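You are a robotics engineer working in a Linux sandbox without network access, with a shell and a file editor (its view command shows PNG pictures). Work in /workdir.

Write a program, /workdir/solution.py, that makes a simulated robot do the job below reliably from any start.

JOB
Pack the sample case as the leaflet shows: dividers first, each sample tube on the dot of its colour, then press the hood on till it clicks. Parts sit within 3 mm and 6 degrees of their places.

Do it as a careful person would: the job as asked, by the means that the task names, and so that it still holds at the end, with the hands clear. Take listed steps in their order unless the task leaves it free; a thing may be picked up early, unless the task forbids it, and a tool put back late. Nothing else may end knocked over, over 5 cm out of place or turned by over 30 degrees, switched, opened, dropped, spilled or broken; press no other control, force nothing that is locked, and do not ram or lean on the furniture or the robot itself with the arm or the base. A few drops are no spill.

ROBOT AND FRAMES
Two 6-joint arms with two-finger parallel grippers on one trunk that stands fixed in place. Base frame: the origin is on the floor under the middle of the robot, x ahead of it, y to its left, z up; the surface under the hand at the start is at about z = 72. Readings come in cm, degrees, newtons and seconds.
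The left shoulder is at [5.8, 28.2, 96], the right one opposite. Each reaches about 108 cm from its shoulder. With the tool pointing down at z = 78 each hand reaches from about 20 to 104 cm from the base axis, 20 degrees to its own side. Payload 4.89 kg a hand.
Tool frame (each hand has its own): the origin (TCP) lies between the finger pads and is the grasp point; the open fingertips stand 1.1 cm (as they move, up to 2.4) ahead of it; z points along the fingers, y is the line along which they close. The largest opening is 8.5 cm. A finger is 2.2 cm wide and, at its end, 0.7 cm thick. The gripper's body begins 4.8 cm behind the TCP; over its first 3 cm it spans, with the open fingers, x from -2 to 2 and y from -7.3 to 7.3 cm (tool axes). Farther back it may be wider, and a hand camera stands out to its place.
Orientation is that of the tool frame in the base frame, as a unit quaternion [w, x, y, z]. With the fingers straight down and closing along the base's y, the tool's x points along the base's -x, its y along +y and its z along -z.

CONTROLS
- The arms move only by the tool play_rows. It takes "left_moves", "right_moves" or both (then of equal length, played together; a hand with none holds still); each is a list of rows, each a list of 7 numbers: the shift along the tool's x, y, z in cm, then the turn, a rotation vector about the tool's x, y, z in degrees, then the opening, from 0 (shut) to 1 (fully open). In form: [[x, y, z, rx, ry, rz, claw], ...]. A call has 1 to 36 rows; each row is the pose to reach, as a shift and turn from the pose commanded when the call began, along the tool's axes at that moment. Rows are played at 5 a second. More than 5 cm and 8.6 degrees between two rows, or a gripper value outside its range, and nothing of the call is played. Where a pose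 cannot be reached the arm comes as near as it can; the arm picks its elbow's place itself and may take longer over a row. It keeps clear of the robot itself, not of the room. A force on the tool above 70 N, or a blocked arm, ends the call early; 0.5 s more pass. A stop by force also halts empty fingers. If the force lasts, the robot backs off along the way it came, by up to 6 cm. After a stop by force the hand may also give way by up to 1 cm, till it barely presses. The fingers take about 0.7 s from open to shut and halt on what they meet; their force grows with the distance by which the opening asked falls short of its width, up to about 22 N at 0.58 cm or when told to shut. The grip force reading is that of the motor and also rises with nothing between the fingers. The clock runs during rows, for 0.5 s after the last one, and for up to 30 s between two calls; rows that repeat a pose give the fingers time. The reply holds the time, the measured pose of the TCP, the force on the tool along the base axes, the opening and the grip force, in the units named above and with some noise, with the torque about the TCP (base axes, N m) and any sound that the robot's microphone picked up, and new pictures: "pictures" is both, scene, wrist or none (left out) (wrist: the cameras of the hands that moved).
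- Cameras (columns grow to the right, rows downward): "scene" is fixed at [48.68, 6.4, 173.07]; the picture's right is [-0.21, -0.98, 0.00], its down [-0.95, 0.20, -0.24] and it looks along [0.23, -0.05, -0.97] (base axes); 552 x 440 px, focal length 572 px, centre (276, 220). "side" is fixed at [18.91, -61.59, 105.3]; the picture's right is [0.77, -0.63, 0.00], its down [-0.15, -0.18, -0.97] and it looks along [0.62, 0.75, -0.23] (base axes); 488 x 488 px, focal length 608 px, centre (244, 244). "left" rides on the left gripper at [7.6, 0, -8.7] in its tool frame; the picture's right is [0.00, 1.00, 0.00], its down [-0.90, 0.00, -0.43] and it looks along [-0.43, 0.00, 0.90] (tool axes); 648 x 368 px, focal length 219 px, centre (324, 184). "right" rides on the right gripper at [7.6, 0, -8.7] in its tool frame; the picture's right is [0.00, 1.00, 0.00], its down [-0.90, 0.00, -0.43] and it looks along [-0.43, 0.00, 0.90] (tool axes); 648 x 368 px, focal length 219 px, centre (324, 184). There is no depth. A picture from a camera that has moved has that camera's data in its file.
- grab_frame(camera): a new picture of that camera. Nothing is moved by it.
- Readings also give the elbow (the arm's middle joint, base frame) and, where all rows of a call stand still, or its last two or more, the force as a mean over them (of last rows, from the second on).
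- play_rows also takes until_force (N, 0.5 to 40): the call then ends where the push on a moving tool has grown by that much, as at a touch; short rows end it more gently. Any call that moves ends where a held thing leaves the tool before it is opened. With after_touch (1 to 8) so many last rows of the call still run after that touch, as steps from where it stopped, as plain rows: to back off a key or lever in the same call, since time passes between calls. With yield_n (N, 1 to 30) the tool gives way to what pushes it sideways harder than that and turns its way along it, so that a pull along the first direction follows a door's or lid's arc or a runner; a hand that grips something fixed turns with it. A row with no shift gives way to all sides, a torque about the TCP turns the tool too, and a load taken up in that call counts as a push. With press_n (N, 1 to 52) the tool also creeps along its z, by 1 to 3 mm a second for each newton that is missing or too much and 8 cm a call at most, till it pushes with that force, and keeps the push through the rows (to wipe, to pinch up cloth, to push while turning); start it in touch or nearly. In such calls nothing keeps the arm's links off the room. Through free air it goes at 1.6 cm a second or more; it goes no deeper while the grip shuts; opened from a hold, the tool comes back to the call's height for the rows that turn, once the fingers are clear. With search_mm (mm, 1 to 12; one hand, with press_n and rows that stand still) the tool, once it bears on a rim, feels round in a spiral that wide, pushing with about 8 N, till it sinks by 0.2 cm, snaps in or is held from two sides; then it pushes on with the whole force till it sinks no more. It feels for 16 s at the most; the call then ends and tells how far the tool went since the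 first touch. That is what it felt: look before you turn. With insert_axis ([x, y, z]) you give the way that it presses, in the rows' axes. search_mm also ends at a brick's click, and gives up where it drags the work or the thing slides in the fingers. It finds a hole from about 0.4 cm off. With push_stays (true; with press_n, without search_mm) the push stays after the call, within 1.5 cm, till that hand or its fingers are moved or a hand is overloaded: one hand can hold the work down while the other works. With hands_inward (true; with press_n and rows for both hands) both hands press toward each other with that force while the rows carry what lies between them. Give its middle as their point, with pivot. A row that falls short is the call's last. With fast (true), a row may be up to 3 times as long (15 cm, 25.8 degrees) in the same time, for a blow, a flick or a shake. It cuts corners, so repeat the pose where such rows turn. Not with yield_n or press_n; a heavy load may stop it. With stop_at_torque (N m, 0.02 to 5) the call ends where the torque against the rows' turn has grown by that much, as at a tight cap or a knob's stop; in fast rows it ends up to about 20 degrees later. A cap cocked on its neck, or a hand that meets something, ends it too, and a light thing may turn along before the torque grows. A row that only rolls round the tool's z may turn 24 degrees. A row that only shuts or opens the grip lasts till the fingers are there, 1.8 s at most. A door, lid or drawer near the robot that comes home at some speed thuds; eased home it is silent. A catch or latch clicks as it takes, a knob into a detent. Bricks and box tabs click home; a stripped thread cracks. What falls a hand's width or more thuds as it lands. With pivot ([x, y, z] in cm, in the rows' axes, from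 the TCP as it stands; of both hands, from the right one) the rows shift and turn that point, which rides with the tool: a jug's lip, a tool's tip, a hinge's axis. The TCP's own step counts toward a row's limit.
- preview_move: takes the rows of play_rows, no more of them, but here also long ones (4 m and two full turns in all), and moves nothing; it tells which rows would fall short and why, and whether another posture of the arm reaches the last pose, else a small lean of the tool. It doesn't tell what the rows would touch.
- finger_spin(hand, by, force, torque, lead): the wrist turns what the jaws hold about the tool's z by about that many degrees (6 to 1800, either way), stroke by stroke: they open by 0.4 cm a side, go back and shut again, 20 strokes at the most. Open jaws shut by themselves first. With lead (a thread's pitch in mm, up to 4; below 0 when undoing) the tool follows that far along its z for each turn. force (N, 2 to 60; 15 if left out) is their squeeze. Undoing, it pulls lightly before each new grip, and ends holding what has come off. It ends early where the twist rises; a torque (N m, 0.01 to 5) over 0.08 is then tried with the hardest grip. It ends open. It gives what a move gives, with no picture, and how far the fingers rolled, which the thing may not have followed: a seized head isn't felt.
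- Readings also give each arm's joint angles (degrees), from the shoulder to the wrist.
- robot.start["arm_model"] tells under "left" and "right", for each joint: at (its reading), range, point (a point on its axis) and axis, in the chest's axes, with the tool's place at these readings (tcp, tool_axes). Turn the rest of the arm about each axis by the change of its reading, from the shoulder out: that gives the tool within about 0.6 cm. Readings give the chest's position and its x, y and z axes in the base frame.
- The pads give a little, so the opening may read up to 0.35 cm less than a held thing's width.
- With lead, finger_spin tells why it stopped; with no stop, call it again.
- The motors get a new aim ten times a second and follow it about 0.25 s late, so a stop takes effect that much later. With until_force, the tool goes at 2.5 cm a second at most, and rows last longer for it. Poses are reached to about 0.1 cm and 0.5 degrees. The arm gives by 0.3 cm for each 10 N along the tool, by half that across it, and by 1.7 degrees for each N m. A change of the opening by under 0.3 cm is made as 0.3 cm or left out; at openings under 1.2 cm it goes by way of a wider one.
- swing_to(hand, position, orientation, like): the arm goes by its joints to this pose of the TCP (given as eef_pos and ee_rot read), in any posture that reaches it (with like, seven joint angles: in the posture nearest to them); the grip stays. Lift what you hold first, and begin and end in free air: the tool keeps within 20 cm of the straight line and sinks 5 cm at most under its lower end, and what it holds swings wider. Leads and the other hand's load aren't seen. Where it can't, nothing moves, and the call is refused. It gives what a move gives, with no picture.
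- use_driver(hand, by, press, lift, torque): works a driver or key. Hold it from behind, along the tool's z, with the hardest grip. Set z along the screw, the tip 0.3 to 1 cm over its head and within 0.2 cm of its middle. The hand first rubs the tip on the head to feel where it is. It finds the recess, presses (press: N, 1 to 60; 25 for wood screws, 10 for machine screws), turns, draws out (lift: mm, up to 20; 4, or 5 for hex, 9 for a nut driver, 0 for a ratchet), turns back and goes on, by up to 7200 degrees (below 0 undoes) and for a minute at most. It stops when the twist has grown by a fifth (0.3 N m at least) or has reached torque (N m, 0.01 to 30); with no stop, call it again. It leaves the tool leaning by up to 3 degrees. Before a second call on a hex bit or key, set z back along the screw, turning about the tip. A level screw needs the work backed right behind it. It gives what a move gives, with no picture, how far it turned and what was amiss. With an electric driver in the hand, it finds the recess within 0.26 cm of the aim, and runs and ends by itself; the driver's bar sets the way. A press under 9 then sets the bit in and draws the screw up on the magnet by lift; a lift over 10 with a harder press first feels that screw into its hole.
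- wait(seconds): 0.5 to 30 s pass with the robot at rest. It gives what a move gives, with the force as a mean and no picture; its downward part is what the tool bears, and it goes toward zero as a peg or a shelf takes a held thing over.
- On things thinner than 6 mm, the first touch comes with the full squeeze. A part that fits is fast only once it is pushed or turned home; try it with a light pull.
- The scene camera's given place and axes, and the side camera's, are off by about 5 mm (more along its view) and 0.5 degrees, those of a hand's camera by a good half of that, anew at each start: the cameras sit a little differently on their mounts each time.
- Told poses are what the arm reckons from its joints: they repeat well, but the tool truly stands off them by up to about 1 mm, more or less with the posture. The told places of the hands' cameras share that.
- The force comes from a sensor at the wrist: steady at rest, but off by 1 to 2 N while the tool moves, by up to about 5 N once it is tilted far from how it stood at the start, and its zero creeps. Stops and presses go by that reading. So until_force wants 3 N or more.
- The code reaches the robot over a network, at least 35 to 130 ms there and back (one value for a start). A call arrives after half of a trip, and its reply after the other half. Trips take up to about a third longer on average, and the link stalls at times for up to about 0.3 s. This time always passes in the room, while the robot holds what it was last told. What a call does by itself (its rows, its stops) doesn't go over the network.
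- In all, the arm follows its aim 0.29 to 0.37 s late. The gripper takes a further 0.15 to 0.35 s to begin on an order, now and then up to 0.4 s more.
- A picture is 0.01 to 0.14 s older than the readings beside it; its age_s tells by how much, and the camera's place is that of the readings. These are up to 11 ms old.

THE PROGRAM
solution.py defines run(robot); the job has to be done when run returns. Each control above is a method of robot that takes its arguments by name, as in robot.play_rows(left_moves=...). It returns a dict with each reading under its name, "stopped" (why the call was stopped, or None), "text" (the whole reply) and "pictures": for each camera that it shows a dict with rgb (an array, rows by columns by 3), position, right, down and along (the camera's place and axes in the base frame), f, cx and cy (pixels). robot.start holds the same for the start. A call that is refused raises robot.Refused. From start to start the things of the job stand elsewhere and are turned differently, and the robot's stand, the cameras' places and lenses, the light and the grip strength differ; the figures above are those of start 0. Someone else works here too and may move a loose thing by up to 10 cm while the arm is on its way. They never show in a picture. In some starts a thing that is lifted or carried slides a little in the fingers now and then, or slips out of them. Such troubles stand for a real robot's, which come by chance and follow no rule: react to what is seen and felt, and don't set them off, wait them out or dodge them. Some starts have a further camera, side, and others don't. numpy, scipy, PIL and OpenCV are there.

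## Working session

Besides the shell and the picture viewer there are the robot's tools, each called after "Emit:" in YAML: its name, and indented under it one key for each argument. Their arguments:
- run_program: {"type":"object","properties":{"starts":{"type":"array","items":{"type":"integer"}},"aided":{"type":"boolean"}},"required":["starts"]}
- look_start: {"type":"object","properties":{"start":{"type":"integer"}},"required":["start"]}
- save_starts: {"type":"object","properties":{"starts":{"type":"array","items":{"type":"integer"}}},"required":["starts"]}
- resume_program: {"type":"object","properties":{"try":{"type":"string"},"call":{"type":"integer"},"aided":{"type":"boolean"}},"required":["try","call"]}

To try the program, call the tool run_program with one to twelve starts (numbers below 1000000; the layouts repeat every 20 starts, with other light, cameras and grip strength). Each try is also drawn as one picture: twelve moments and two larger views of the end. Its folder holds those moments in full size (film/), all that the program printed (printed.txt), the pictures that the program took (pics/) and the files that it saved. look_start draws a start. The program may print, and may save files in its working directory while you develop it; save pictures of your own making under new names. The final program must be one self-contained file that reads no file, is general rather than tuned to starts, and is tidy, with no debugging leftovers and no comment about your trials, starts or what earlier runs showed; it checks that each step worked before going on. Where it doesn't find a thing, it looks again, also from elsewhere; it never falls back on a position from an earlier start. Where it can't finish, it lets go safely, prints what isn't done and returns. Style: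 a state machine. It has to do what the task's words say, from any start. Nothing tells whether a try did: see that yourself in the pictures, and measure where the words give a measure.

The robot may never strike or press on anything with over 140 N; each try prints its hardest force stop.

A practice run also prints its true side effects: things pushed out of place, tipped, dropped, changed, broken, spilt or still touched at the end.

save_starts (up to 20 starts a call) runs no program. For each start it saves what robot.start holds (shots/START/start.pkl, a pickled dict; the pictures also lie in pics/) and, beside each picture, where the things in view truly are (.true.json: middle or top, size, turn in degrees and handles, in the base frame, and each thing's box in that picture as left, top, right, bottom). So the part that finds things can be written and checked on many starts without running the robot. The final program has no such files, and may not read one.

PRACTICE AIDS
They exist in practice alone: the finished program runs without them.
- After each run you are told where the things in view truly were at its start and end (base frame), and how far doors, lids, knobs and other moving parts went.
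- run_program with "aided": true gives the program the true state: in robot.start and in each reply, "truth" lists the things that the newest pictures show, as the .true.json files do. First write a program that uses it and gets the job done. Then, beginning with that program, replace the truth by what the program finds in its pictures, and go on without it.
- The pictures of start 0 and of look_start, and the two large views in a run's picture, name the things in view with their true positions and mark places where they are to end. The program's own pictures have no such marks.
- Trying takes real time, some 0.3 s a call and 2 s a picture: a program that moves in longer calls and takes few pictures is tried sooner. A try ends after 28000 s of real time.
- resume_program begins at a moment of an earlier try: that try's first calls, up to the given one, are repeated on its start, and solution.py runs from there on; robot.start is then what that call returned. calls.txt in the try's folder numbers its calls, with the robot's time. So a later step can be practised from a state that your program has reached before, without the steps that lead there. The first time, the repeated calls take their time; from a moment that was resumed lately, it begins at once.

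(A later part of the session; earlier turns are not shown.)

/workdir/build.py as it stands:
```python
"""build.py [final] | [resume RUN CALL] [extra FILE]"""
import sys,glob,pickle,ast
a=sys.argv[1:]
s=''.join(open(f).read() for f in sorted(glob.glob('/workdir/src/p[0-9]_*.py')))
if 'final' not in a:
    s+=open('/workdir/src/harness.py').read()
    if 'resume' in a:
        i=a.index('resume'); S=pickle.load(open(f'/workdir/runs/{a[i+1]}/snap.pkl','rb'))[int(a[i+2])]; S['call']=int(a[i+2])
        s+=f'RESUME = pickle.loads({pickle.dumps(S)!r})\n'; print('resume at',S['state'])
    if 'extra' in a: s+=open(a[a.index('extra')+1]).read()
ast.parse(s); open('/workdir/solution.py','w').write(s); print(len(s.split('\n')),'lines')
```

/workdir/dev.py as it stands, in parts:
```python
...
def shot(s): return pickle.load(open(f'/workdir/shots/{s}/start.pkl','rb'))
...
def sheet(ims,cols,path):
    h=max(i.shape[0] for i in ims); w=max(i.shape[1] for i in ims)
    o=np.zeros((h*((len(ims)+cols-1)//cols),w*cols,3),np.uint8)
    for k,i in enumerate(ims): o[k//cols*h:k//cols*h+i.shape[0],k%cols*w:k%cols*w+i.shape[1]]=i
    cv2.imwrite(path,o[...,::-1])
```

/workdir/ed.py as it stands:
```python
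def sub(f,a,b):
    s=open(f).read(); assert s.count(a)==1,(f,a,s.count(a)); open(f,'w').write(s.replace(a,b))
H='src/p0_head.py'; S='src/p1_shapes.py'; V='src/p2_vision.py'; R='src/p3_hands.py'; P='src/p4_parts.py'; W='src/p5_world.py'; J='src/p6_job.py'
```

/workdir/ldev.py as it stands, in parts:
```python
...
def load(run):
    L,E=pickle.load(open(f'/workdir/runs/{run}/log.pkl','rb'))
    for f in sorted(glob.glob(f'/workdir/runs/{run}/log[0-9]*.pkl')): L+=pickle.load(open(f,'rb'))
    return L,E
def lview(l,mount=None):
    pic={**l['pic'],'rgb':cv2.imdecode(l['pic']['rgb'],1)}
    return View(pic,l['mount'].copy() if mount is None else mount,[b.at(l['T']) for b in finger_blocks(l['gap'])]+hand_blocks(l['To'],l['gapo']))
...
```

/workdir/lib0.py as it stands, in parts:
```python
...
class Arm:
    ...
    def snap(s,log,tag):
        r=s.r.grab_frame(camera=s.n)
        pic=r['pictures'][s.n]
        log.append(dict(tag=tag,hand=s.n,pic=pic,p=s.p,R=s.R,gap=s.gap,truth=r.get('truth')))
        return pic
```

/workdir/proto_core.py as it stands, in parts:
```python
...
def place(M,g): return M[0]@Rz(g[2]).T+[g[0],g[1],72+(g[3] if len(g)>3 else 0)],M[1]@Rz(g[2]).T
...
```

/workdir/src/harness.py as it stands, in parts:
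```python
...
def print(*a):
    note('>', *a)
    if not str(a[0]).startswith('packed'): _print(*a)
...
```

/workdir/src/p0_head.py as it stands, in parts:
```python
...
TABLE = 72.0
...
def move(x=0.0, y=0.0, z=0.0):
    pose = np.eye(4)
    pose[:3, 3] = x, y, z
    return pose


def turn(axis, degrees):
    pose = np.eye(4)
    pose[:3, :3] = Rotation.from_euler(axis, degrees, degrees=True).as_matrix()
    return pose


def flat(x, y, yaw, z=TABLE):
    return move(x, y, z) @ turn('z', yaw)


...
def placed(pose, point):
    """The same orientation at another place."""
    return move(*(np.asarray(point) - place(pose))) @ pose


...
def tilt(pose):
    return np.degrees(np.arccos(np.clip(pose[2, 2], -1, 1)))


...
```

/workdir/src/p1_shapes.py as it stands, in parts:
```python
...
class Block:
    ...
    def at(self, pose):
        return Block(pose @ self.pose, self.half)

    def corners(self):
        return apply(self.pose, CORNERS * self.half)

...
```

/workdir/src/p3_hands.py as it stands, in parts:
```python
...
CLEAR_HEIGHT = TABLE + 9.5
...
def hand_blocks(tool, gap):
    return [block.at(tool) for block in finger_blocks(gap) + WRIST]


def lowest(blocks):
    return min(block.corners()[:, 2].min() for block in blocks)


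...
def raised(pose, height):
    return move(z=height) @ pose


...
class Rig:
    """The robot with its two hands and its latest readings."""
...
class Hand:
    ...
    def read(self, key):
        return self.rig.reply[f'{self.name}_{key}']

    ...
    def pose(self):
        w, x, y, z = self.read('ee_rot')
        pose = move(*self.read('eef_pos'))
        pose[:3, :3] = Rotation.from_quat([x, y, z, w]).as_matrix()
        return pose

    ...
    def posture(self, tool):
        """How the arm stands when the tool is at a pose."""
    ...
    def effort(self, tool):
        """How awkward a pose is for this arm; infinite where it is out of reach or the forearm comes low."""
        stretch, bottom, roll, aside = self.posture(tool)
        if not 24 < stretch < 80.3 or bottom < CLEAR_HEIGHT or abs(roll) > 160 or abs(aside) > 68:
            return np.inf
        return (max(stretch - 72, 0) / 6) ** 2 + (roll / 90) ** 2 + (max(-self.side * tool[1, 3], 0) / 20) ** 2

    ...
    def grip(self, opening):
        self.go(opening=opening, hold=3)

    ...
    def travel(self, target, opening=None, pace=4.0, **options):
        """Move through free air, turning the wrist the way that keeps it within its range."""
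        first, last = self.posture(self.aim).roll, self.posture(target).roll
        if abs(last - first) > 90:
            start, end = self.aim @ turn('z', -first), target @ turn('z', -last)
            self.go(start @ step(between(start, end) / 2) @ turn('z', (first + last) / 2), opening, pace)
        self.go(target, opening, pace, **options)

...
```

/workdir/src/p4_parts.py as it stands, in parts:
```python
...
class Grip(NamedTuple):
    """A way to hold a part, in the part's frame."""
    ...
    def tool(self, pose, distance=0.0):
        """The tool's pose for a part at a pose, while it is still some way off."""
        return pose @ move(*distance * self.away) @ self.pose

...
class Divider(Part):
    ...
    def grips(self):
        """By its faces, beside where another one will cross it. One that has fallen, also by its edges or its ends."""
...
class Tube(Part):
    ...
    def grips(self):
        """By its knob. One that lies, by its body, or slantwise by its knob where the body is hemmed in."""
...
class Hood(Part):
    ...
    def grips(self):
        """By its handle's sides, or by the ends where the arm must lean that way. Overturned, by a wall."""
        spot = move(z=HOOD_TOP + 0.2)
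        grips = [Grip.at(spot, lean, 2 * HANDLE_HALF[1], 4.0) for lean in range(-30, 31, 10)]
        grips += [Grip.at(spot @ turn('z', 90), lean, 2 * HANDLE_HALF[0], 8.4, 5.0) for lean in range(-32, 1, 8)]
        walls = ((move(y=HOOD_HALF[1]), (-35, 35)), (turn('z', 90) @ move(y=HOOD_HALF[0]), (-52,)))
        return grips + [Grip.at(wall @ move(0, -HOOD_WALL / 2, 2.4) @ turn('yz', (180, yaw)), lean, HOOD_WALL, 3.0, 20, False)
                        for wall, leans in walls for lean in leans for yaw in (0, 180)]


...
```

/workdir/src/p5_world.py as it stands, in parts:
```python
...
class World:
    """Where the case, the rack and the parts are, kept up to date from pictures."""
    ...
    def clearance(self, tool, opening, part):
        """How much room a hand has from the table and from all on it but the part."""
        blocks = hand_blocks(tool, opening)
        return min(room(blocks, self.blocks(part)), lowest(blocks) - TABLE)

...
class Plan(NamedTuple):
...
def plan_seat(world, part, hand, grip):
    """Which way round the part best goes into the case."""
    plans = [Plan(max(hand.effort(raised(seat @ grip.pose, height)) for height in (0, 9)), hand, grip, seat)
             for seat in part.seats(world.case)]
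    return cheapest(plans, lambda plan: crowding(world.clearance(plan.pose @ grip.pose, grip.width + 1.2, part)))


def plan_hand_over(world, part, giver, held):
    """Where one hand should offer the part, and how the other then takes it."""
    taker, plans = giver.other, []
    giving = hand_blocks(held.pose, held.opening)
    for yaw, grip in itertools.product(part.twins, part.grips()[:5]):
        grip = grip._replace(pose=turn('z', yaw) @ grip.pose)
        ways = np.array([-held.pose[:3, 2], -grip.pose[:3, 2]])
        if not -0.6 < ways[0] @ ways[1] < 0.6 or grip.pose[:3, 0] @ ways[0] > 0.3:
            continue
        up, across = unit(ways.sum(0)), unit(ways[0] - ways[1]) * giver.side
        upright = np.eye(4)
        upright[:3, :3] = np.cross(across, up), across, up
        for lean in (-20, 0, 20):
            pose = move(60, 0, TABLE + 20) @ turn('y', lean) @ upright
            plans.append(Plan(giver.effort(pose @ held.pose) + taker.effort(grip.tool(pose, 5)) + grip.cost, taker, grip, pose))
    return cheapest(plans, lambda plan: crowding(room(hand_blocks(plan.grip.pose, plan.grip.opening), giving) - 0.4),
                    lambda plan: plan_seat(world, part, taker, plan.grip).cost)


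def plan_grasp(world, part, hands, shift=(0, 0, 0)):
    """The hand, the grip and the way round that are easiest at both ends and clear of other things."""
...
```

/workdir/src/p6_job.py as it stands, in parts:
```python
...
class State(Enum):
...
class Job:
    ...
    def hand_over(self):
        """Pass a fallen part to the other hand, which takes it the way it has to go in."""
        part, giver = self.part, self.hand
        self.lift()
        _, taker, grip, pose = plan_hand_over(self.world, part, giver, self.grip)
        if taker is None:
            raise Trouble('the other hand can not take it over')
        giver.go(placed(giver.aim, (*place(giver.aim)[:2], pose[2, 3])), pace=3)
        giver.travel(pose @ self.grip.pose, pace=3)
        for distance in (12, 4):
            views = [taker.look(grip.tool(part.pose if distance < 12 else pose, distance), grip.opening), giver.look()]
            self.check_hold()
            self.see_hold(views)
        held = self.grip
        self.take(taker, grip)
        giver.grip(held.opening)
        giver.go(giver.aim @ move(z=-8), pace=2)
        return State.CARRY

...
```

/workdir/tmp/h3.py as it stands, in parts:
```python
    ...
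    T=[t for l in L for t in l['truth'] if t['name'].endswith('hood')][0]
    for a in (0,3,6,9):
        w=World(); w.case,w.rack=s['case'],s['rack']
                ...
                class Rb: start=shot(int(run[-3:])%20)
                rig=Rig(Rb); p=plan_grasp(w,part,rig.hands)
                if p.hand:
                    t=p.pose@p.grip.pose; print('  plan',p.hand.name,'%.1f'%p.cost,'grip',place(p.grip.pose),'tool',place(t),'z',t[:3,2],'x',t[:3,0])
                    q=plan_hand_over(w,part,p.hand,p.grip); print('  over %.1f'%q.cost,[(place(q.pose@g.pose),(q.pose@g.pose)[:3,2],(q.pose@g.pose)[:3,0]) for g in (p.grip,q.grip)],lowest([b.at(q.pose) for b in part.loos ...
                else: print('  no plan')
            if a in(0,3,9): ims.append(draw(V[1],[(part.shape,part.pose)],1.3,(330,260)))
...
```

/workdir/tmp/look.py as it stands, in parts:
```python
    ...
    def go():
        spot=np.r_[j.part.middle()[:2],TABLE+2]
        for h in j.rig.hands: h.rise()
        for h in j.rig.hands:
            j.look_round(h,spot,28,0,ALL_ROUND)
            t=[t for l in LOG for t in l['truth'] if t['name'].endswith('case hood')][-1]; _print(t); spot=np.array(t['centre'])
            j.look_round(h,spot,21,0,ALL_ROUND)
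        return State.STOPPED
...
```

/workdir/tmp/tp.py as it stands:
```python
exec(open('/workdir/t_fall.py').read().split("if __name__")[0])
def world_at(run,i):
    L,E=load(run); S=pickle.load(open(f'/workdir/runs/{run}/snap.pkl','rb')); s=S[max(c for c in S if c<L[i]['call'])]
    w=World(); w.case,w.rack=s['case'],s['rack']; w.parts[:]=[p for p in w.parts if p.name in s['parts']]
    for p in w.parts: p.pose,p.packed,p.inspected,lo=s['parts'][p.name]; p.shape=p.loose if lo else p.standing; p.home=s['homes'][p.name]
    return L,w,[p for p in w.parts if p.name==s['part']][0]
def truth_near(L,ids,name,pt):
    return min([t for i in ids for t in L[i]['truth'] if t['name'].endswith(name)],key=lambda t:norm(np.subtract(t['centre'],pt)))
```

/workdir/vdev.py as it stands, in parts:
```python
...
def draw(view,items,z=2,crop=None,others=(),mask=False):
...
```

```bash
cd /workdir && cat > tmp/h4.py <<'EOF'
exec(open('/workdir/tmp/tp.py').read())
for src,c,ctr,yaw in (('034_start147',573,(88.9,2.5),91),('034_start148',688,(85.1,16.7),84)):
  for sgn in (0,180):
    s=pickle.load(open(f'/workdir/runs/{src}/snap.pkl','rb'))[c]
    w=World(); w.case,w.rack=s['case'],s['rack']
    for p in w.parts: p.pose,p.packed,p.inspected,lo=s['parts'][p.name]; p.shape=p.loose if lo else p.standing; p.home=s['homes'][p.name]
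    part=w.hood; part.shape=part.loose; part.pose=flat(*ctr,yaw+sgn)@part.rests[0]
    class Rb: start=shot(int(src[-3:])%20)
    rig=Rig(Rb); print(src,'open side toward',-part.pose[:3,2])
    for hand,y,g in itertools.product(rig.hands,part.twins,part.grips()):
        t=part.pose@turn('z',y)@g.pose
        if 180-tilt(t)<48 and hand.posture(t).stretch<86: print('  ',hand.name,place(t),t[:3,2],np.array(hand.posture(t)).round(),'%.1f %.1f'%(hand.effort(t),w.clearance(t,g.opening,part)),'%.1f'%plan_hand_over(w,part,hand,g).cost)
EOF
python tmp/h4.py
```

```text
034_start147 open side toward [-0.42 -0.01  0.91]
   left [91.3   3.24 81.88] [ 0.36 -0.57 -0.74] [ 71.  88.  80. -31.] 0.8 3.0 inf
   left [91.33  1.85 81.88] [ 0.34  0.58 -0.74] [  83.   93. -125.   42.] inf 3.0 inf
   left [91.33  1.85 81.88] [ 0.34  0.58 -0.74] [83. 93. 55. 42.] inf 3.0 inf
   left [91.3   3.24 81.88] [ 0.36 -0.57 -0.74] [  71.   88. -100.  -31.] 1.2 3.0 inf
   left [82.86  1.7  77.93] [ 0.34  0.58 -0.74] [  77.   90. -128.   42.] 2.6 1.3 inf
   left [82.83  3.09 77.93] [ 0.36 -0.57 -0.74] [ 63.  84.  79. -30.] 0.8 1.0 inf
   left [82.83  3.09 77.93] [ 0.36 -0.57 -0.74] [  63.   84. -101.  -30.] 1.3 1.0 inf
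   left [82.86  1.7  77.93] [ 0.34  0.58 -0.74] [77. 90. 52. 42.] 0.9 1.3 inf
   right [91.3   3.24 81.88] [ 0.36 -0.57 -0.74] [ 86.  93. 126. -42.] inf 3.0 inf
   right [91.33  1.85 81.88] [ 0.34  0.58 -0.74] [ 73.  88. -79.  30.] 0.8 3.0 inf
   right [91.33  1.85 81.88] [ 0.34  0.58 -0.74] [ 73.  88. 101.  30.] 1.3 3.0 inf
   right [91.3   3.24 81.88] [ 0.36 -0.57 -0.74] [ 86.  93. -54. -42.] inf 3.0 inf
   right [82.86  1.7  77.93] [ 0.34  0.58 -0.74] [ 65.  84. -77.  29.] 0.7 1.3 inf
   right [82.83  3.09 77.93] [ 0.36 -0.57 -0.74] [ 79.  90. 129. -42.] 3.5 1.0 inf
   right [82.83  3.09 77.93] [ 0.36 -0.57 -0.74] [ 79.  90. -51. -42.] 1.7 1.0 inf
   right [82.86  1.7  77.93] [ 0.34  0.58 -0.74] [ 65.  84. 103.  29.] 1.3 1.3 inf
034_start147 open side toward [0.42 0.01 0.91]
   left [86.47  3.15 81.88] [-0.34 -0.58 -0.74] [ 82.  97.  80. -38.] inf 3.0 inf
   left [86.47  3.15 81.88] [-0.34 -0.58 -0.74] [  82.   97. -100.  -38.] inf 3.0 inf
   left [89.59 11.39 80.08] [ 0.45  0.01 -0.89] [ 69.  91. -13.   6.] 0.0 2.7 2.8
   left [89.9  -6.36 80.08] [ 0.45  0.01 -0.89] [ 78.  91. -23.  11.] 1.0 3.0 2.5
   right [86.5   1.76 81.88] [-0.36  0.57 -0.74] [ 84.  97. -79.  38.] inf 3.0 inf
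   right [86.5   1.76 81.88] [-0.36  0.57 -0.74] [ 84.  97. 101.  38.] inf 3.0 inf
   right [89.59 11.39 80.08] [ 0.45  0.01 -0.89] [ 80.  91.  24. -12.] 2.1 2.7 2.7
   right [89.9  -6.36 80.08] [ 0.45  0.01 -0.89] [71. 91. 14. -7.] 0.0 3.0 3.0
034_start148 open side toward [-0.42  0.04  0.91]
   left [87.58 17.14 81.88] [ 0.28 -0.61 -0.74] [ 65.  90. 100. -38.] 1.2 3.0 inf
   left [87.43 15.75 81.88] [ 0.4   0.53 -0.74] [  71.   91. -106.   40.] 1.4 3.0 inf
   left [87.43 15.75 81.88] [ 0.4   0.53 -0.74] [71. 91. 74. 40.] 0.7 3.0 inf
   left [87.58 17.14 81.88] [ 0.28 -0.61 -0.74] [ 65.  90. -80. -38.] 0.8 3.0 inf
   left [83.33  7.96 80.08] [-0.45  0.05 -0.89] [ 86. 100. 173.  -3.] inf 3.0 3.0
   left [79.   16.64 77.93] [ 0.4   0.53 -0.74] [  63.   87. -108.   40.] 1.4 1.0 inf
   left [79.15 18.03 77.93] [ 0.28 -0.61 -0.74] [ 56.  86. 101. -39.] 1.3 1.6 inf
   left [79.15 18.03 77.93] [ 0.28 -0.61 -0.74] [ 56.  86. -79. -39.] 0.8 1.6 inf
   left [79.   16.64 77.93] [ 0.4   0.53 -0.74] [63. 87. 72. 40.] 0.6 1.0 inf
   left [85.19 25.61 80.08] [-0.45  0.05 -0.89] [  83.  100. -177.    2.] inf 3.0 2.7
   right [87.43 15.75 81.88] [ 0.4   0.53 -0.74] [ 76.  87. -62.  20.] 1.5 3.0 inf
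   right [87.43 15.75 81.88] [ 0.4   0.53 -0.74] [ 76.  87. 118.  20.] 2.7 3.0 inf
   right [79.   16.64 77.93] [ 0.4   0.53 -0.74] [ 69.  83. -60.  18.] 1.1 1.0 inf
   right [79.   16.64 77.93] [ 0.4   0.53 -0.74] [ 69.  83. 120.  18.] 2.5 1.0 inf
034_start148 open side toward [ 0.42 -0.04  0.91]
   left [82.62 16.26 81.88] [-0.28  0.61 -0.74] [  84.   99. -102.   30.] inf 3.0 inf
   left [82.77 17.65 81.88] [-0.4  -0.53 -0.74] [ 78.  98.  98. -32.] 2.2 3.0 inf
   left [82.77 17.65 81.88] [-0.4  -0.53 -0.74] [ 78.  98. -82. -32.] 1.8 3.0 inf
   left [82.62 16.26 81.88] [-0.28  0.61 -0.74] [84. 99. 78. 30.] inf 3.0 inf
   left [86.87 25.44 80.08] [ 0.45 -0.05 -0.89] [61. 91.  4. -2.] 0.0 3.0 3.0
   left [85.01  7.79 80.08] [ 0.45 -0.05 -0.89] [66. 91. -9.  4.] 0.0 2.8 2.7
   right [82.62 16.26 81.88] [-0.28  0.61 -0.74] [ 83.  94. -59.  42.] inf 3.0 inf
   right [82.62 16.26 81.88] [-0.28  0.61 -0.74] [ 83.  94. 121.  42.] inf 3.0 inf
   right [85.01  7.79 80.08] [ 0.45 -0.05 -0.89] [ 75.  91.  31. -15.] 0.5 2.8 3.1
```

```bash
cd /workdir && python - <<'EOF'
exec(open('ed.py').read())
sub(P,"4.0) for lean in range(-30, 31, 10)]","4.0) for lean in (0, -30, 30, -20, 20, -10, 10)]")
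EOF
sed -i 's/for a in (0,3,6,9):/for a in (3,):/' tmp/h3.py; python tmp/h3.py; python build.py resume 034_start148 688
```

```text
041_start147 3 [ 0.12 -0.03 -0.22] tilt 155.4 yaw 0.7 0.71+0.41 14
  plan right 32.9 grip [ 0.7   4.67 -0.21] tool [83.    1.61 77.75] z [ 0.32  0.58 -0.75] x [-0.26  0.81  0.52]
  over 2.6 [(array([64.62, -0.3 , 91.02]), array([-0.16,  0.89, -0.43]), array([-0.3 , -0.46, -0.83])), (array([60.56,  9.12, 93.52]), array([-0.16, -0.89, -0.43]), array([-0.3 ,  0.46, -0.83]))] 81.97342253070687
042_start148 3 [ 0.   -0.13 -0.1 ] tilt 154.0 yaw 0.1 0.64+0.45 15
  plan right 33.7 grip [ 0.7   4.67 -0.21] tool [78.97 16.49 77.72] z [ 0.42  0.54 -0.73] x [ 0.17 -0.84 -0.52]
  over 3.0 [(array([64.63, -0.24, 91.05]), array([-0.18,  0.84, -0.5 ]), array([0.29, 0.54, 0.79])), (array([60.35,  9.21, 92.95]), array([-0.18, -0.84, -0.5 ]), array([-0.29,  0.54, -0.79]))] 81.90911913737935
resume at seek
2004 lines
```

Emit:
resume_program:
  try: "034_start148"
  call: 688
  aided: true

```text
start 148: the program ran to its end; ended at 2239 s after 76 calls; force stops 0; side effects: none; picture: runs/043_start148/film.png
truly, at the start (base frame, cm): sample case middle [68.7, 11.0, 73.5], turned -91.0 degrees; long divider middle [63.0, -7.1, 73.7], turned 18.0 degrees; short divider middle [65.7, -15.6, 73.7], turned 18.0 degrees; short divider middle [64.8, -12.8, 73.7], turned 18.0 degrees; short divider middle [63.9, -9.9, 73.7], turned 18.0 degrees; sample tube middle [50.9, 25.7, 75.3], turned 149.0 degrees; sample tube middle [82.4, 25.7, 75.3], turned 77.0 degrees; sample tube middle [88.8, 37.1, 75.3], turned 159.0 degrees; sample tube middle [52.7, 18.6, 75.3], turned 143.0 degrees; sample tube middle [60.5, 30.6, 75.3], turned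 -144.0 degrees; sample tube middle [53.8, 7.7, 75.3], turned 59.0 degrees; sample tube middle [75.9, 27.8, 75.3], turned 2.0 degrees; sample tube middle [80.0, 17.2, 75.3], turned 101.0 degrees; case hood middle [81.9, 3.2, 76.1], turned 82.0 degrees; divider rack middle [64.3, -11.4, 72.6], turned 18.0 degrees; thumb nut middle [67.0, 40.7, 72.8], turned 0.0 degrees
truly, at the end (base frame, cm): sample case middle [61.2, 10.4, 73.5], turned -119.0 degrees; long divider middle [61.2, 10.4, 73.7], turned 61.0 degrees; short divider middle [59.1, 6.7, 73.7], turned -30.0 degrees; short divider middle [61.2, 10.4, 73.7], turned -29.0 degrees; sample tube middle [66.3, 14.9, 75.8], turned -76.0 degrees; sample tube middle [64.3, 11.3, 75.8], turned -18.0 degrees; sample tube middle [62.0, 7.3, 75.8], turned -175.0 degrees; sample tube middle [60.1, 3.9, 75.8], turned 49.0 degrees; sample tube middle [62.5, 16.9, 75.8], turned 25.0 degrees; sample tube middle [60.5, 13.3, 75.8], turned -100.0 degrees; sample tube middle [58.4, 9.6, 75.8], turned -61.0 degrees; sample tube middle [56.3, 5.9, 75.8], turned -23.0 degrees; case hood middle [61.2, 10.4, 77.7], turned 61.0 degrees; duster middle [65.2, -55.9, 73.7], its own corners [[69.1, -46.8, 72.1], [64.3, -54.4, 72.0], [69.0, -57.9, 74.8], [68.3, -53.0, 72.2]], 29% lying open; thumb nut middle [67.0, 40.7, 72.8], turned 0.0 degrees; plunger board middle [77.5, 49.3, 72.4], turned -90.0 degrees
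carry hood: the case is not in sight
carry hood: the left hand did not get there: None
recover hood: the left hand did not get there: None
The case is packed and shut.
calls 764 pics 28 cpu 66 t 2239
```

```bash
cd /workdir && cut -c1-200 runs/043_start148/notes.txt | head -70
```

```text
SEEK hood left #688 t=1999
  case [0, 1, 2] 0.11 .72+.75 err[-0.12 -0.1   0.05] tilt 0.0/0
  fallen 0.60+0.36 0.56+0.39 0.56+0.36 0.62+0.37 0.57+0.38 0.59+0.36 0.65+0.35 0.56+0.38 0.56+0.38
  find hood [0, 1, 2] True .29+.05 .24+.41 .27+.28 .27+.33 .26+.26 .21+.23 .21+.27 err[-0.05 -0.15 -0.06] tilt 154.2/155 LOOSE
LOCATE hood left #691 t=2005
  plan ('right', 'cost 33.7 slant 43 width 0.2', False) cpu 1.1
  fallen 0.26+0.28 0.23+0.26 0.18+0.30 0.27+0.29 0.22+0.26 0.18+0.30 0.27+0.30 0.24+0.23 0.18+0.30
  find hood [3, 4, 5] True .15+-.12 .43+.44 .18+.30 .30+.24 .35+.23 .30+.26 .18+.27 err[ 0.07 -0.05 -0.05] tilt 155.1/155 LOOSE
PICK hood right #695 t=2035
  plan ('right', 'cost 33.2 slant 42 width 0.2', False) cpu 0.9
  refine hood [6] True .68+.27 err[ 0.07 -0.05 -0.05] tilt 155.1/155
   #699 r [78.84 16.6  78.27] F [-0.2, 0.8, 0.2] T [-0.1, 0.0, -0.09] gap 2.99 stopped in row 6 (right hand): force was asked; the commande []
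HAND_OVER hood right #700 t=2060
  hold [7, 8] 0.41+0.20 0.68+0.18 slid [-0.22  0.06  0.54  0.31 -1.25  0.15] err[-0.07  0.1  -0.19] tilt 88.6/88
  hold [9, 10] 0.68+0.13 0.70+0.13 slid [ 0.04 -0.03 -0.01 -0.25  0.03  0.25] err[-0.07  0.05 -0.15] tilt 88.6/88
CARRY hood left #713 t=2084
  case [11] None .11+-.01 .39+.48 
TROUBLE the case is not in sight
> carry hood: the case is not in sight
RECOVER hood left #716 t=2092
  side az -124 off 2
  case [12, 13] 8.45 .14+-.06 .74+.80 .74+.80 err[ 0.06 -0.16  0.05] tilt 0.0/0
CARRY hood left #718 t=2099
TROUBLE the left hand did not get there: None
> carry hood: the left hand did not get there: None
RECOVER hood left #720 t=2107
TROUBLE the left hand did not get there: None
> recover hood: the left hand did not get there: None
RECOVER hood left #721 t=2111
PUT_BACK hood left #721 t=2111
   #724 l [82.22  3.68 84.95] F [-0.6, 0.2, -1.1] T [-0.15, -0.11, 0.03] gap 1.19 stopped in row 25 (left hand): force was asked; the commande []
INSPECT hood left #725 t=2123
  case [14, 15] 0.12 .71+.74 err[-0.05 -0.02  0.05] tilt 0.0/0
  refine black tube [14, 15] True .77+.96 err[-0.07 -0.05 -0.06] tilt 1.5/0
  confirm True [-0.14 -0.01 -0.03 -1.46  0.51  0.  ]
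  refine red tube [14, 15] True .75+.89 err[-0.14 -0.06  0.03] tilt 0.7/0
  confirm True [-0.18  0.06  0.06 -0.36  0.59  0.  ]
  refine yellow tube [14, 15] True .67+.59 err[-0.07 -0.1   0.1 ] tilt 0.9/0
  confirm True [0.17 0.16 0.12 0.82 0.26 0.  ]
  refine blue tube [14, 15] True .73+.53 err[-0.14 -0.12  0.02] tilt 0.1/0
  confirm True [-0.07  0.11  0.05 -0.08 -0.09  0.  ]
  refine purple tube [14, 15] True .78+.66 err[-0.08 -0.1  -0.02] tilt 0.5/0
  confirm True [ 0.05  0.04  0.01 -0.46 -0.12  0.  ]
  refine orange tube [14, 15] True .80+.56 err[-0.09 -0.03  0.06] tilt 0.2/0
  confirm True [-0.08 -0.01  0.09 -0.11  0.19  0.  ]
  refine green tube [14, 15] True .85+.86 err[-0.13 -0.1   0.03] tilt 0.6/0
  confirm True [-0.11  0.03  0.05 -0.36  0.45  0.  ]
  refine white tube [14, 15] True .79+.91 err[-0.09 -0.05  0.06] tilt 0.8/0
  confirm True [-0.02  0.06  0.09  0.34  0.69  0.  ]
CHOOSE hood left #728 t=2129
LOCATE hood left #728 t=2129
  plan ('right', 'cost 2.3 slant 10 width 1.2', True) cpu 0.2
  fallen 0.59+0.57 0.53+0.54 0.43+0.48 0.59+0.57 0.57+0.55 0.89+0.51 0.89+0.51 0.58+0.52 0.89+0.51
  find hood [16, 17, 18] True .12+-.05 .89+.51 .43+.39 .17+.30 .17+.44 .20+.39 .19+.44 err[ 0.07 -0.15 -0.03] tilt 0.1/0
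  plan ('left', 'cost 2.1 slant 0 width 1.2', True) cpu 0.2
  fallen 0.69+0.55 0.65+0.56 0.60+0.56 0.70+0.55 0.70+0.55 0.65+0.55 0.66+0.55 0.70+0.55
  find hood [19, 20, 21] True .17+-.10 .69+.55 .40+.36 .18+.47 .23+.43 .21+.44 .21+.40 err[-0.04 -0.14 -0.03] tilt 0.4/0
PICK hood left #736 t=2169
  plan ('left', 'cost 1.9 slant 0 width 1.2', True) cpu 0.2
  refine hood [22] True .83+.33 err[-0.04 -0.14 -0.03] tilt 0.4/0
CARRY hood left #741 t=2192
  case [23] 0.06 .68+.06 err[-0.01 -0.06  0.05] tilt 0.0/0
INSERT hood left #744 t=2200
  side az -64 off 34
  case [24, 25] 0.11 .77+.19 err[ 0.1  -0.08  0.05] tilt 0.0/0
  hold [24, 25] 0.74+0.18 0.74+0.18 slid [ 0.01 -0.08  0.03  0.47  0.43 -0.21] err[ 0.08 -0.18 -0.03] tilt 0.6/1
  case [26, 27] 0.05 .64+.13 err[ 0.07 -0.11  0.05] tilt 0.0/0
  hold [26, 27] 0.83+0.27 0.81+0.28 slid [ 0.   -0.    0.01 -0.23 -0.31  0.14] err[-0.01 -0.19 -0.  ] tilt 0.3/1
   #755 l [61.32  9.81 82.75] F [-0.2, 0.4, -1.4] T [-0.07, -0.02, -0.01] gap 1.19 stopped in row 5 (left hand): force was asked; the commanded []
  height 0.17
```

```bash
cd /workdir && cat > tmp/x.py <<'EOF'
exec(open('/workdir/ldev.py').read())
L,E=load('043_start148')
for i,l in enumerate(L[:15]): print(i,l['call'],l['state'],l['hand'],place(l['T']),[(t['centre'],t['yaw']) for t in l['truth'] or [] if t['name']=='sample case'],l['gap'])
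EOF
python tmp/x.py; sed -n '/^ *69[5-9]\b/p;/^ *70[0-3]\b/p;/^ *71[4-9]\b/p;/^ *72[0-2]\b/p' runs/043_start148/calls.txt | cut -c1-260; grep -c . runs/043_start148/calls.txt
```

```text
0 689 seek left [74.01 16.76 91.5 ] [([68.7, 11.2, 73.5], -91.0)] 8.53
1 690 seek left [63.77 14.15 92.25] [([68.7, 11.2, 73.5], -91.0)] 8.53
2 691 seek left [64.18  3.61 91.54] [([68.7, 11.2, 73.5], -91.0)] 8.53
3 693 locate right [79.41 17.   87.04] [([68.7, 11.2, 73.5], -91.0)] 8.53
4 694 locate right [83.19 12.42 87.62] [([68.7, 11.2, 73.5], -91.0)] 8.53
5 695 locate right [81.66 14.34 87.88] [([68.7, 11.2, 73.5], -91.0)] 8.53
6 697 pick right [77.79 16.75 80.58] [([68.7, 11.2, 73.5], -91.0)] 2.99
7 705 hand_over left [60.53 21.21 93.36] [([61.4, 9.9, 73.5], -120.0)] 4.03
8 706 hand_over right [64.7  -0.25 90.97] [([61.4, 9.9, 73.5], -120.0)] 0.29
9 707 hand_over left [60.17 13.67 92.57] [([61.4, 9.9, 73.5], -120.0)] 4.03
10 708 hand_over right [64.7  -0.29 90.97] [([61.4, 9.9, 73.5], -120.0)] 0.29
11 716 carry left [68.63 10.19 91.41] [([61.4, 10.0, 73.5], -120.0)] 1.25
12 717 recover left [68.62 11.12 97.08] [([61.4, 10.0, 73.5], -120.0)] 1.19
13 718 recover right [62.06 -9.27 85.72] [([61.4, 10.0, 73.5], -120.0)] 0.0
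14 727 inspect left [63.93 11.39 88.31] [([61.4, 9.9, 73.5], -120.0)] 8.53
695 2035.0 s play_rows
696 2051.7 s play_rows
697 2054.6 s play_rows
698 2055.6 s play_rows
699 2057.6 s play_rows
700 2059.7 s play_rows
701 2061.8 s play_rows
702 2062.9 s play_rows
703 2066.4 s play_rows
714 2086.6 s play_rows
715 2089.0 s play_rows
716 2092.5 s play_rows
717 2095.5 s play_rows
718 2099.0 s play_rows
719 2103.1 s play_rows
720 2106.8 s play_rows
721 2110.6 s play_rows
722 2112.9 s play_rows
764
```

View /workdir/runs/043_start148/film.png

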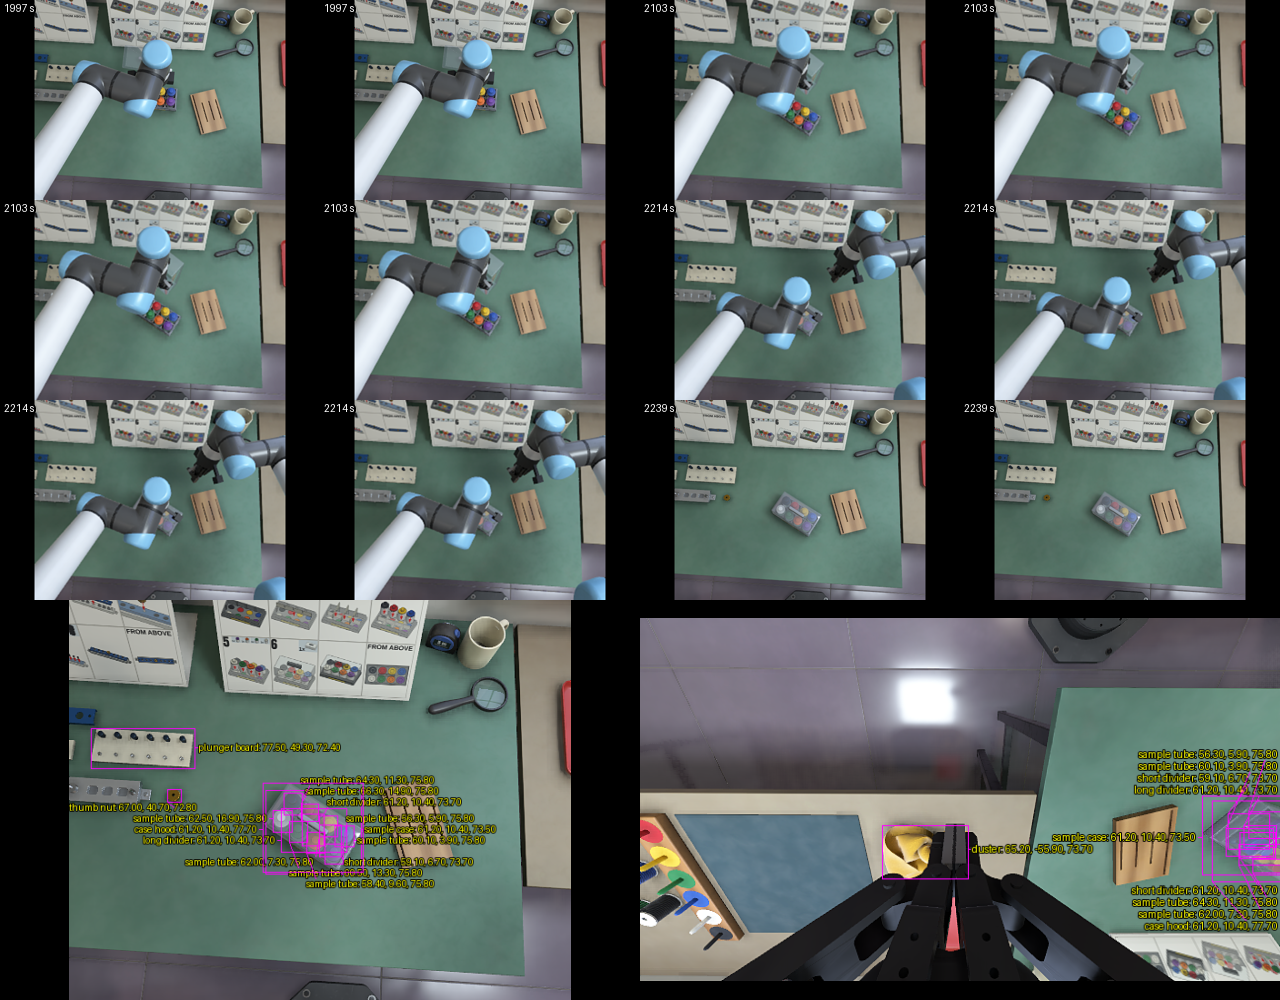

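```bash
cd /workdir && cat > tmp/x.py <<'EOF'
exec(open('/workdir/ldev.py').read())
L,E=load('043_start148'); S=pickle.load(open('runs/043_start148/snap.pkl','rb'))
class Rb: start=shot(8)
rig=Rig(Rb); l,r=rig.hands; hood=Hood(); g=Grip(*S[700]['grip'])
def follow(self,poses,**k):
    print('  low',np.array([lowest([b.at(p@inv(g.pose)) for b in hood.loose.blocks]) for p in poses]).round(1)); self.aim=poses[-1]
Hand.follow=follow
r.aim=S[700]['aims'][1]; r.aim=placed(r.aim,(*place(r.aim)[:2],92)); r.travel(L[8]['T'])
for c in (713,716,718,720,721,725):
    a=S[c]['aims'][0]; print(c,S[c]['state'],place(a),'z',a[:3,2],'x',a[:3,0],np.array(l.posture(a)).round())
w=World(); s=S[718]; w.case=s['case']; g=Grip(*s['grip']); p=plan_seat(w,w.hood,l,g); t=raised(p.pose@g.pose,8); print('target',place(t),t[:3,2],t[:3,0],np.array(l.posture(t)).round())
print(Rb.start['arm_model']['left']['range'])
EOF
python tmp/x.py; sed -n '/^CARRY hood left #718/,/^PUT_BACK/p' runs/043_start148/notes.txt
```

```text
  low [85.3 84.6 84.  83.5 83.  82.6 82.2 81.8 80.8 79.8 79.  78.3 77.6 77.1]
  low [76.7 76.4 76.3 76.4 76.6 77.1 77.7 78.5 79.4 80.4 81.3 81.4 81.6 81.8]
713 carry [60.24  9.67 92.53] z [-0.17 -0.85 -0.49] x [-0.3   0.52 -0.8 ] [ 50. 102.  92. -58.]
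716 recover [68.59 10.4  90.95] z [ 0.    0.5  -0.87] x [0.02 0.87 0.5 ] [ 68. 108.  63.  27.]
718 carry [68.66 11.06 97.23] z [ 0.  0. -1.] x [-0.81  0.59  0.  ] [ 64. 115.  21.   0.]
720 recover [62.26 10.73 91.65] z [-0.21 -0.41 -0.89] x [-0.45 -0.76  0.46] [ 57. 109. -65. -26.]
721 put_back [61.21  9.67 96.3 ] z [-0.03 -0.02 -1.  ] x [-0.76  0.65  0.01] [ 58. 114.  23.  -2.]
725 inspect [82.22  3.68 84.95] z [-0.09 -0.49 -0.87] x [-0.16 -0.85  0.5 ] [ 72. 100. -88. -30.]
target [61.77 10.37 90.85] [-0.25 -0.43 -0.87] [-0.43 -0.75  0.5 ] [ 57. 108. -64. -27.]
[[-170.0, 170.0], [-95.0, 112.0], [0.0, 0.0], [2.0, 164.0], [-66.0, 273.0], [-170.0, 170.0], [-175.0, 175.0]]
CARRY hood left #718 t=2099
TROUBLE the left hand did not get there: None
> carry hood: the left hand did not get there: None
RECOVER hood left #720 t=2107
TROUBLE the left hand did not get there: None
> recover hood: the left hand did not get there: None
RECOVER hood left #721 t=2111
PUT_BACK hood left #721 t=2111
```

```bash
cd /workdir && cat > tmp/x.py <<'EOF'
exec(open('/workdir/ldev.py').read())
L,E=load('043_start148'); S=pickle.load(open('runs/043_start148/snap.pkl','rb')); g=Grip(*S[713]['grip']); hood=Hood(); ims=[]
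for i in (9,10,11,12,13):
    l=L[i]; T=l['T'] if l['hand']=='left' else l['To']
    ims.append(draw(lview(l),[(hood.loose,T@inv(g.pose))] if i>10 else [(hood.loose,S[713]['parts']['hood'][0])],1))
import glob
f=sorted(glob.glob('runs/043_start148/film/*')); print(f)
ims.append(cv2.imread(f[3])[40:408,:,::-1])
sheet(ims,2,'tmp/a.png')
EOF
python tmp/x.py
```

```text
['runs/043_start148/film/00_1997s.png', 'runs/043_start148/film/01_1997s.png', 'runs/043_start148/film/02_2103s.png', 'runs/043_start148/film/03_2103s.png', 'runs/043_start148/film/04_2103s.png', 'runs/043_start148/film/05_2103s.png', 'runs/043_start148/film/06_2214s.png', 'runs/043_start148/film/07_2214s.png', 'runs/043_start148/film/08_2214s.png', 'runs/043_start148/film/09_2214s.png', 'runs/043_start148/film/10_2239s.png', 'runs/043_start148/film/11_2239s.png']
```

View /workdir/tmp/a.png

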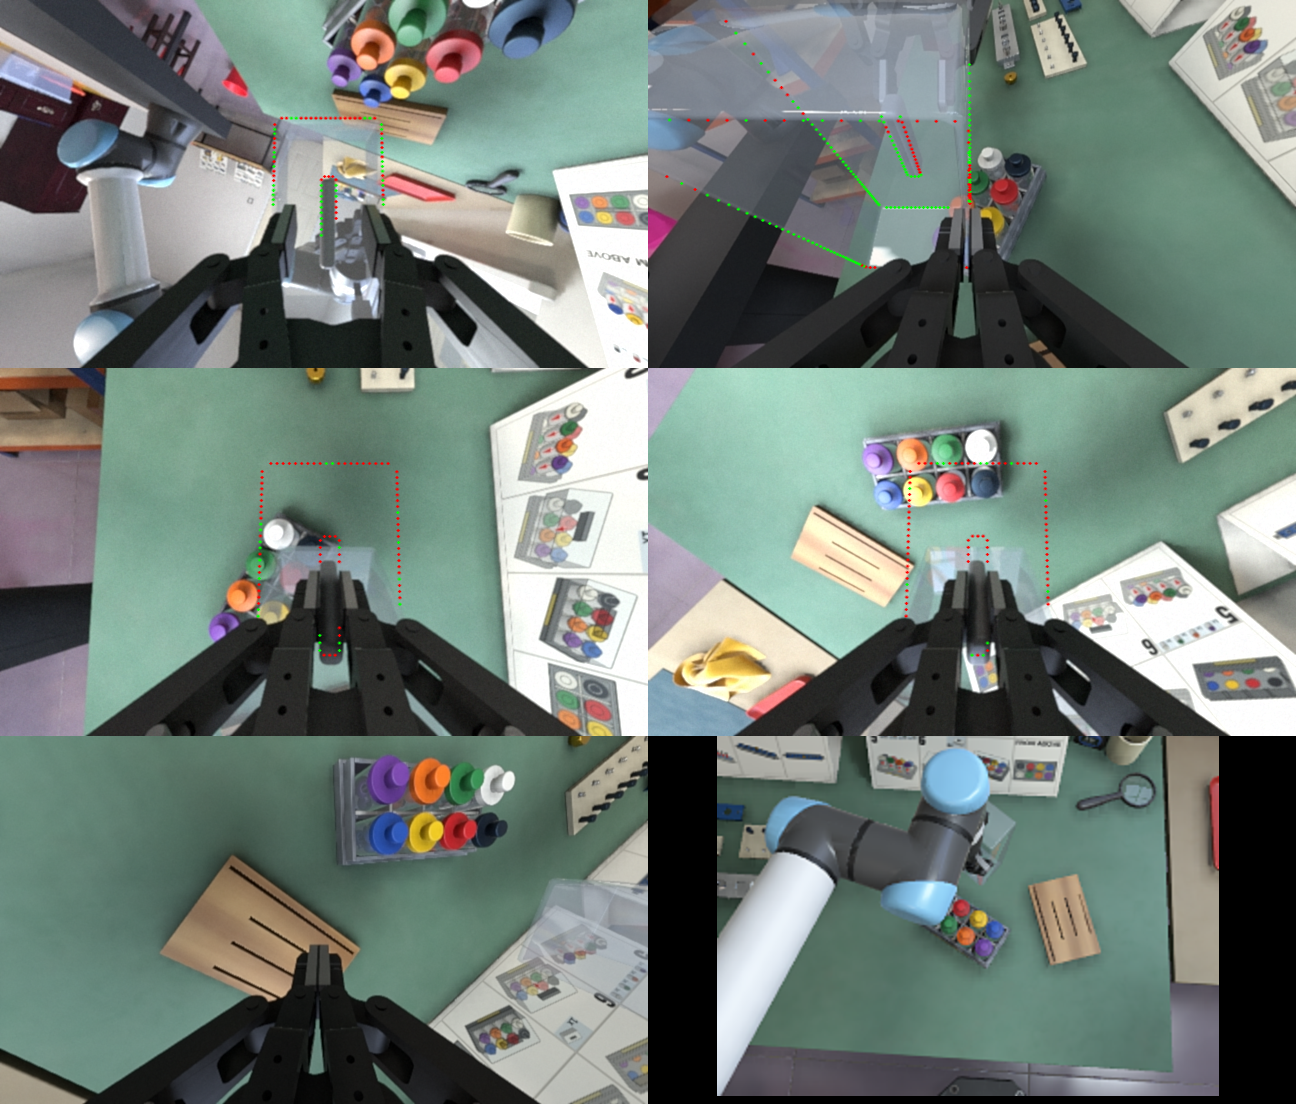

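```bash
cd /workdir && python - <<'EOF'
exec(open('ed.py').read())
sub(W,'''    """Where one hand should offer the part, and how the other then takes it."""
    taker, plans = giver.other, []
    giving = hand_blocks(held.pose, held.opening)
''','''    """Where one hand should offer the part, high enough to turn it any way, and how the other then takes it.

    The hood has to rest on one of the pads; else its weight would swing it round between them.
    """
    taker, plans = giver.other, []
    giving = hand_blocks(held.pose, held.opening)
    sweep = max(10.5, *(norm(block.corners() - place(held.pose), axis=1).max() for block in part.loose.blocks))
''')
sub(W,'''        for lean in (-20, 0, 20):
            pose = move(60, 0, TABLE + 20) @ turn('y', lean) @ upright
            plans.append(Plan(giver.effort(pose @ held.pose) + taker.effort(grip.tool(pose, 5)) + grip.cost, taker, grip, pose))
''','''        for lean in (-90, -20, 0, 20):
            pose = move(60, 0, CLEAR_HEIGHT + sweep) @ turn('y', lean) @ upright
            if abs(pose[2, 1]) > 0.85 if part is world.hood else lean > -90:
                cost = giver.effort(pose @ held.pose) + taker.effort(grip.tool(pose, 5)) + grip.cost
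                plans.append(Plan(cost, taker, grip, pose))
''')
sub(J,'''        """Pass a fallen part to the other hand, which takes it the way it has to go in."""''','''        """Pass a fallen part to the other hand, which takes it the right way up. The hood is then taken anew."""''')
sub(J,'''        giver.go(giver.aim @ move(z=-8), pace=2)
        return State.CARRY''','''        giver.go(giver.aim @ move(z=-8), pace=2)
        return State.PUT_BACK if part is self.world.hood else State.CARRY''')
s=open('tmp/h4.py').read()
s=s[:s.index("    for hand,y,g in")]+'''    p=plan_grasp(w,part,rig.hands)
    if not p.hand: print('none'); continue
    q=plan_hand_over(w,part,p.hand,p.grip); print('  ',p.hand.name,place(p.grip.pose),'%.1f'%q.cost)
    for h,g in ((p.hand,p.grip),(q.hand,q.grip)): t=q.pose@g.pose; print('     ',place(t),t[:3,2],t[:3,0],np.array(h.posture(t)).round())
'''
s=s.replace("for sgn in (0,180):","for sgn,rest in ((0,0),(180,0),(90,0),(0,1),(180,1)):").replace("part.rests[0]","part.rests[rest]")
open('tmp/h5.py','w').write(s)
EOF
python tmp/h5.py
```

```text
034_start147 open side toward [-0.42 -0.01  0.91]
none
034_start147 open side toward [0.42 0.01 0.91]
   right [-8.88 -0.96  0.05] 1.3
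      [ 51.63  -2.92 100.33] [-0.17  0.88 -0.45] [-0.31  0.39  0.87] [ 45. 107.  64.  62.]
      [ 57.34   8.   105.18] [-0.17 -0.88 -0.45] [-0.98  0.18  0.02] [ 52. 113.  22. -61.]
034_start147 open side toward [ 0.01 -0.42  0.91]
   left [-8.88 -0.96  0.05] 2.3
      [ 68.22  -2.14 104.06] [-0.17 -0.88 -0.45] [-0.31 -0.39  0.87] [ 62. 110. -71. -63.]
      [ 57.34  -8.   105.18] [-0.17  0.88 -0.45] [-0.98 -0.18  0.02] [ 52. 113. -23.  61.]
034_start147 open side toward [-1.   -0.02 -0.  ]
   right [-8.88 -0.96  0.05] 1.3
      [ 51.63  -2.92 100.33] [-0.17  0.88 -0.45] [-0.31  0.39  0.87] [ 45. 107.  64.  62.]
      [ 57.34   8.   105.18] [-0.17 -0.88 -0.45] [-0.98  0.18  0.02] [ 52. 113.  22. -61.]
034_start147 open side toward [ 1.    0.02 -0.  ]
none
034_start148 open side toward [-0.42  0.04  0.91]
none
034_start148 open side toward [ 0.42 -0.04  0.91]
   right [-8.88 -0.96  0.05] 1.1
      [ 51.63  -2.92 100.33] [-0.17  0.88 -0.45] [-0.31  0.39  0.87] [ 45. 107.  64.  62.]
      [ 57.34   8.   105.18] [-0.17 -0.88 -0.45] [-0.98  0.18  0.02] [ 52. 113.  23. -61.]
034_start148 open side toward [-0.04 -0.42  0.91]
   left [-8.88 -0.96  0.05] 2.7
      [ 68.66   2.09 101.85] [ 0.16 -0.89 -0.43] [ 0.12 -0.42  0.9 ] [  53.  101. -124.  -61.]
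      [ 61.35  -8.18 105.46] [ 0.16  0.89 -0.43] [-0.99  0.12 -0.11] [ 45. 107.  12.  63.]
034_start148 open side toward [-0.99  0.1  -0.  ]
   right [-8.88  0.96  0.05] 1.2
      [ 68.22   2.14 104.06] [-0.17  0.88 -0.45] [-0.31  0.39  0.87] [ 62. 110.  71.  63.]
      [ 57.34   8.   105.18] [-0.17 -0.88 -0.45] [-0.98  0.18  0.02] [ 52. 113.  23. -61.]
034_start148 open side toward [ 0.99 -0.1  -0.  ]
none
```

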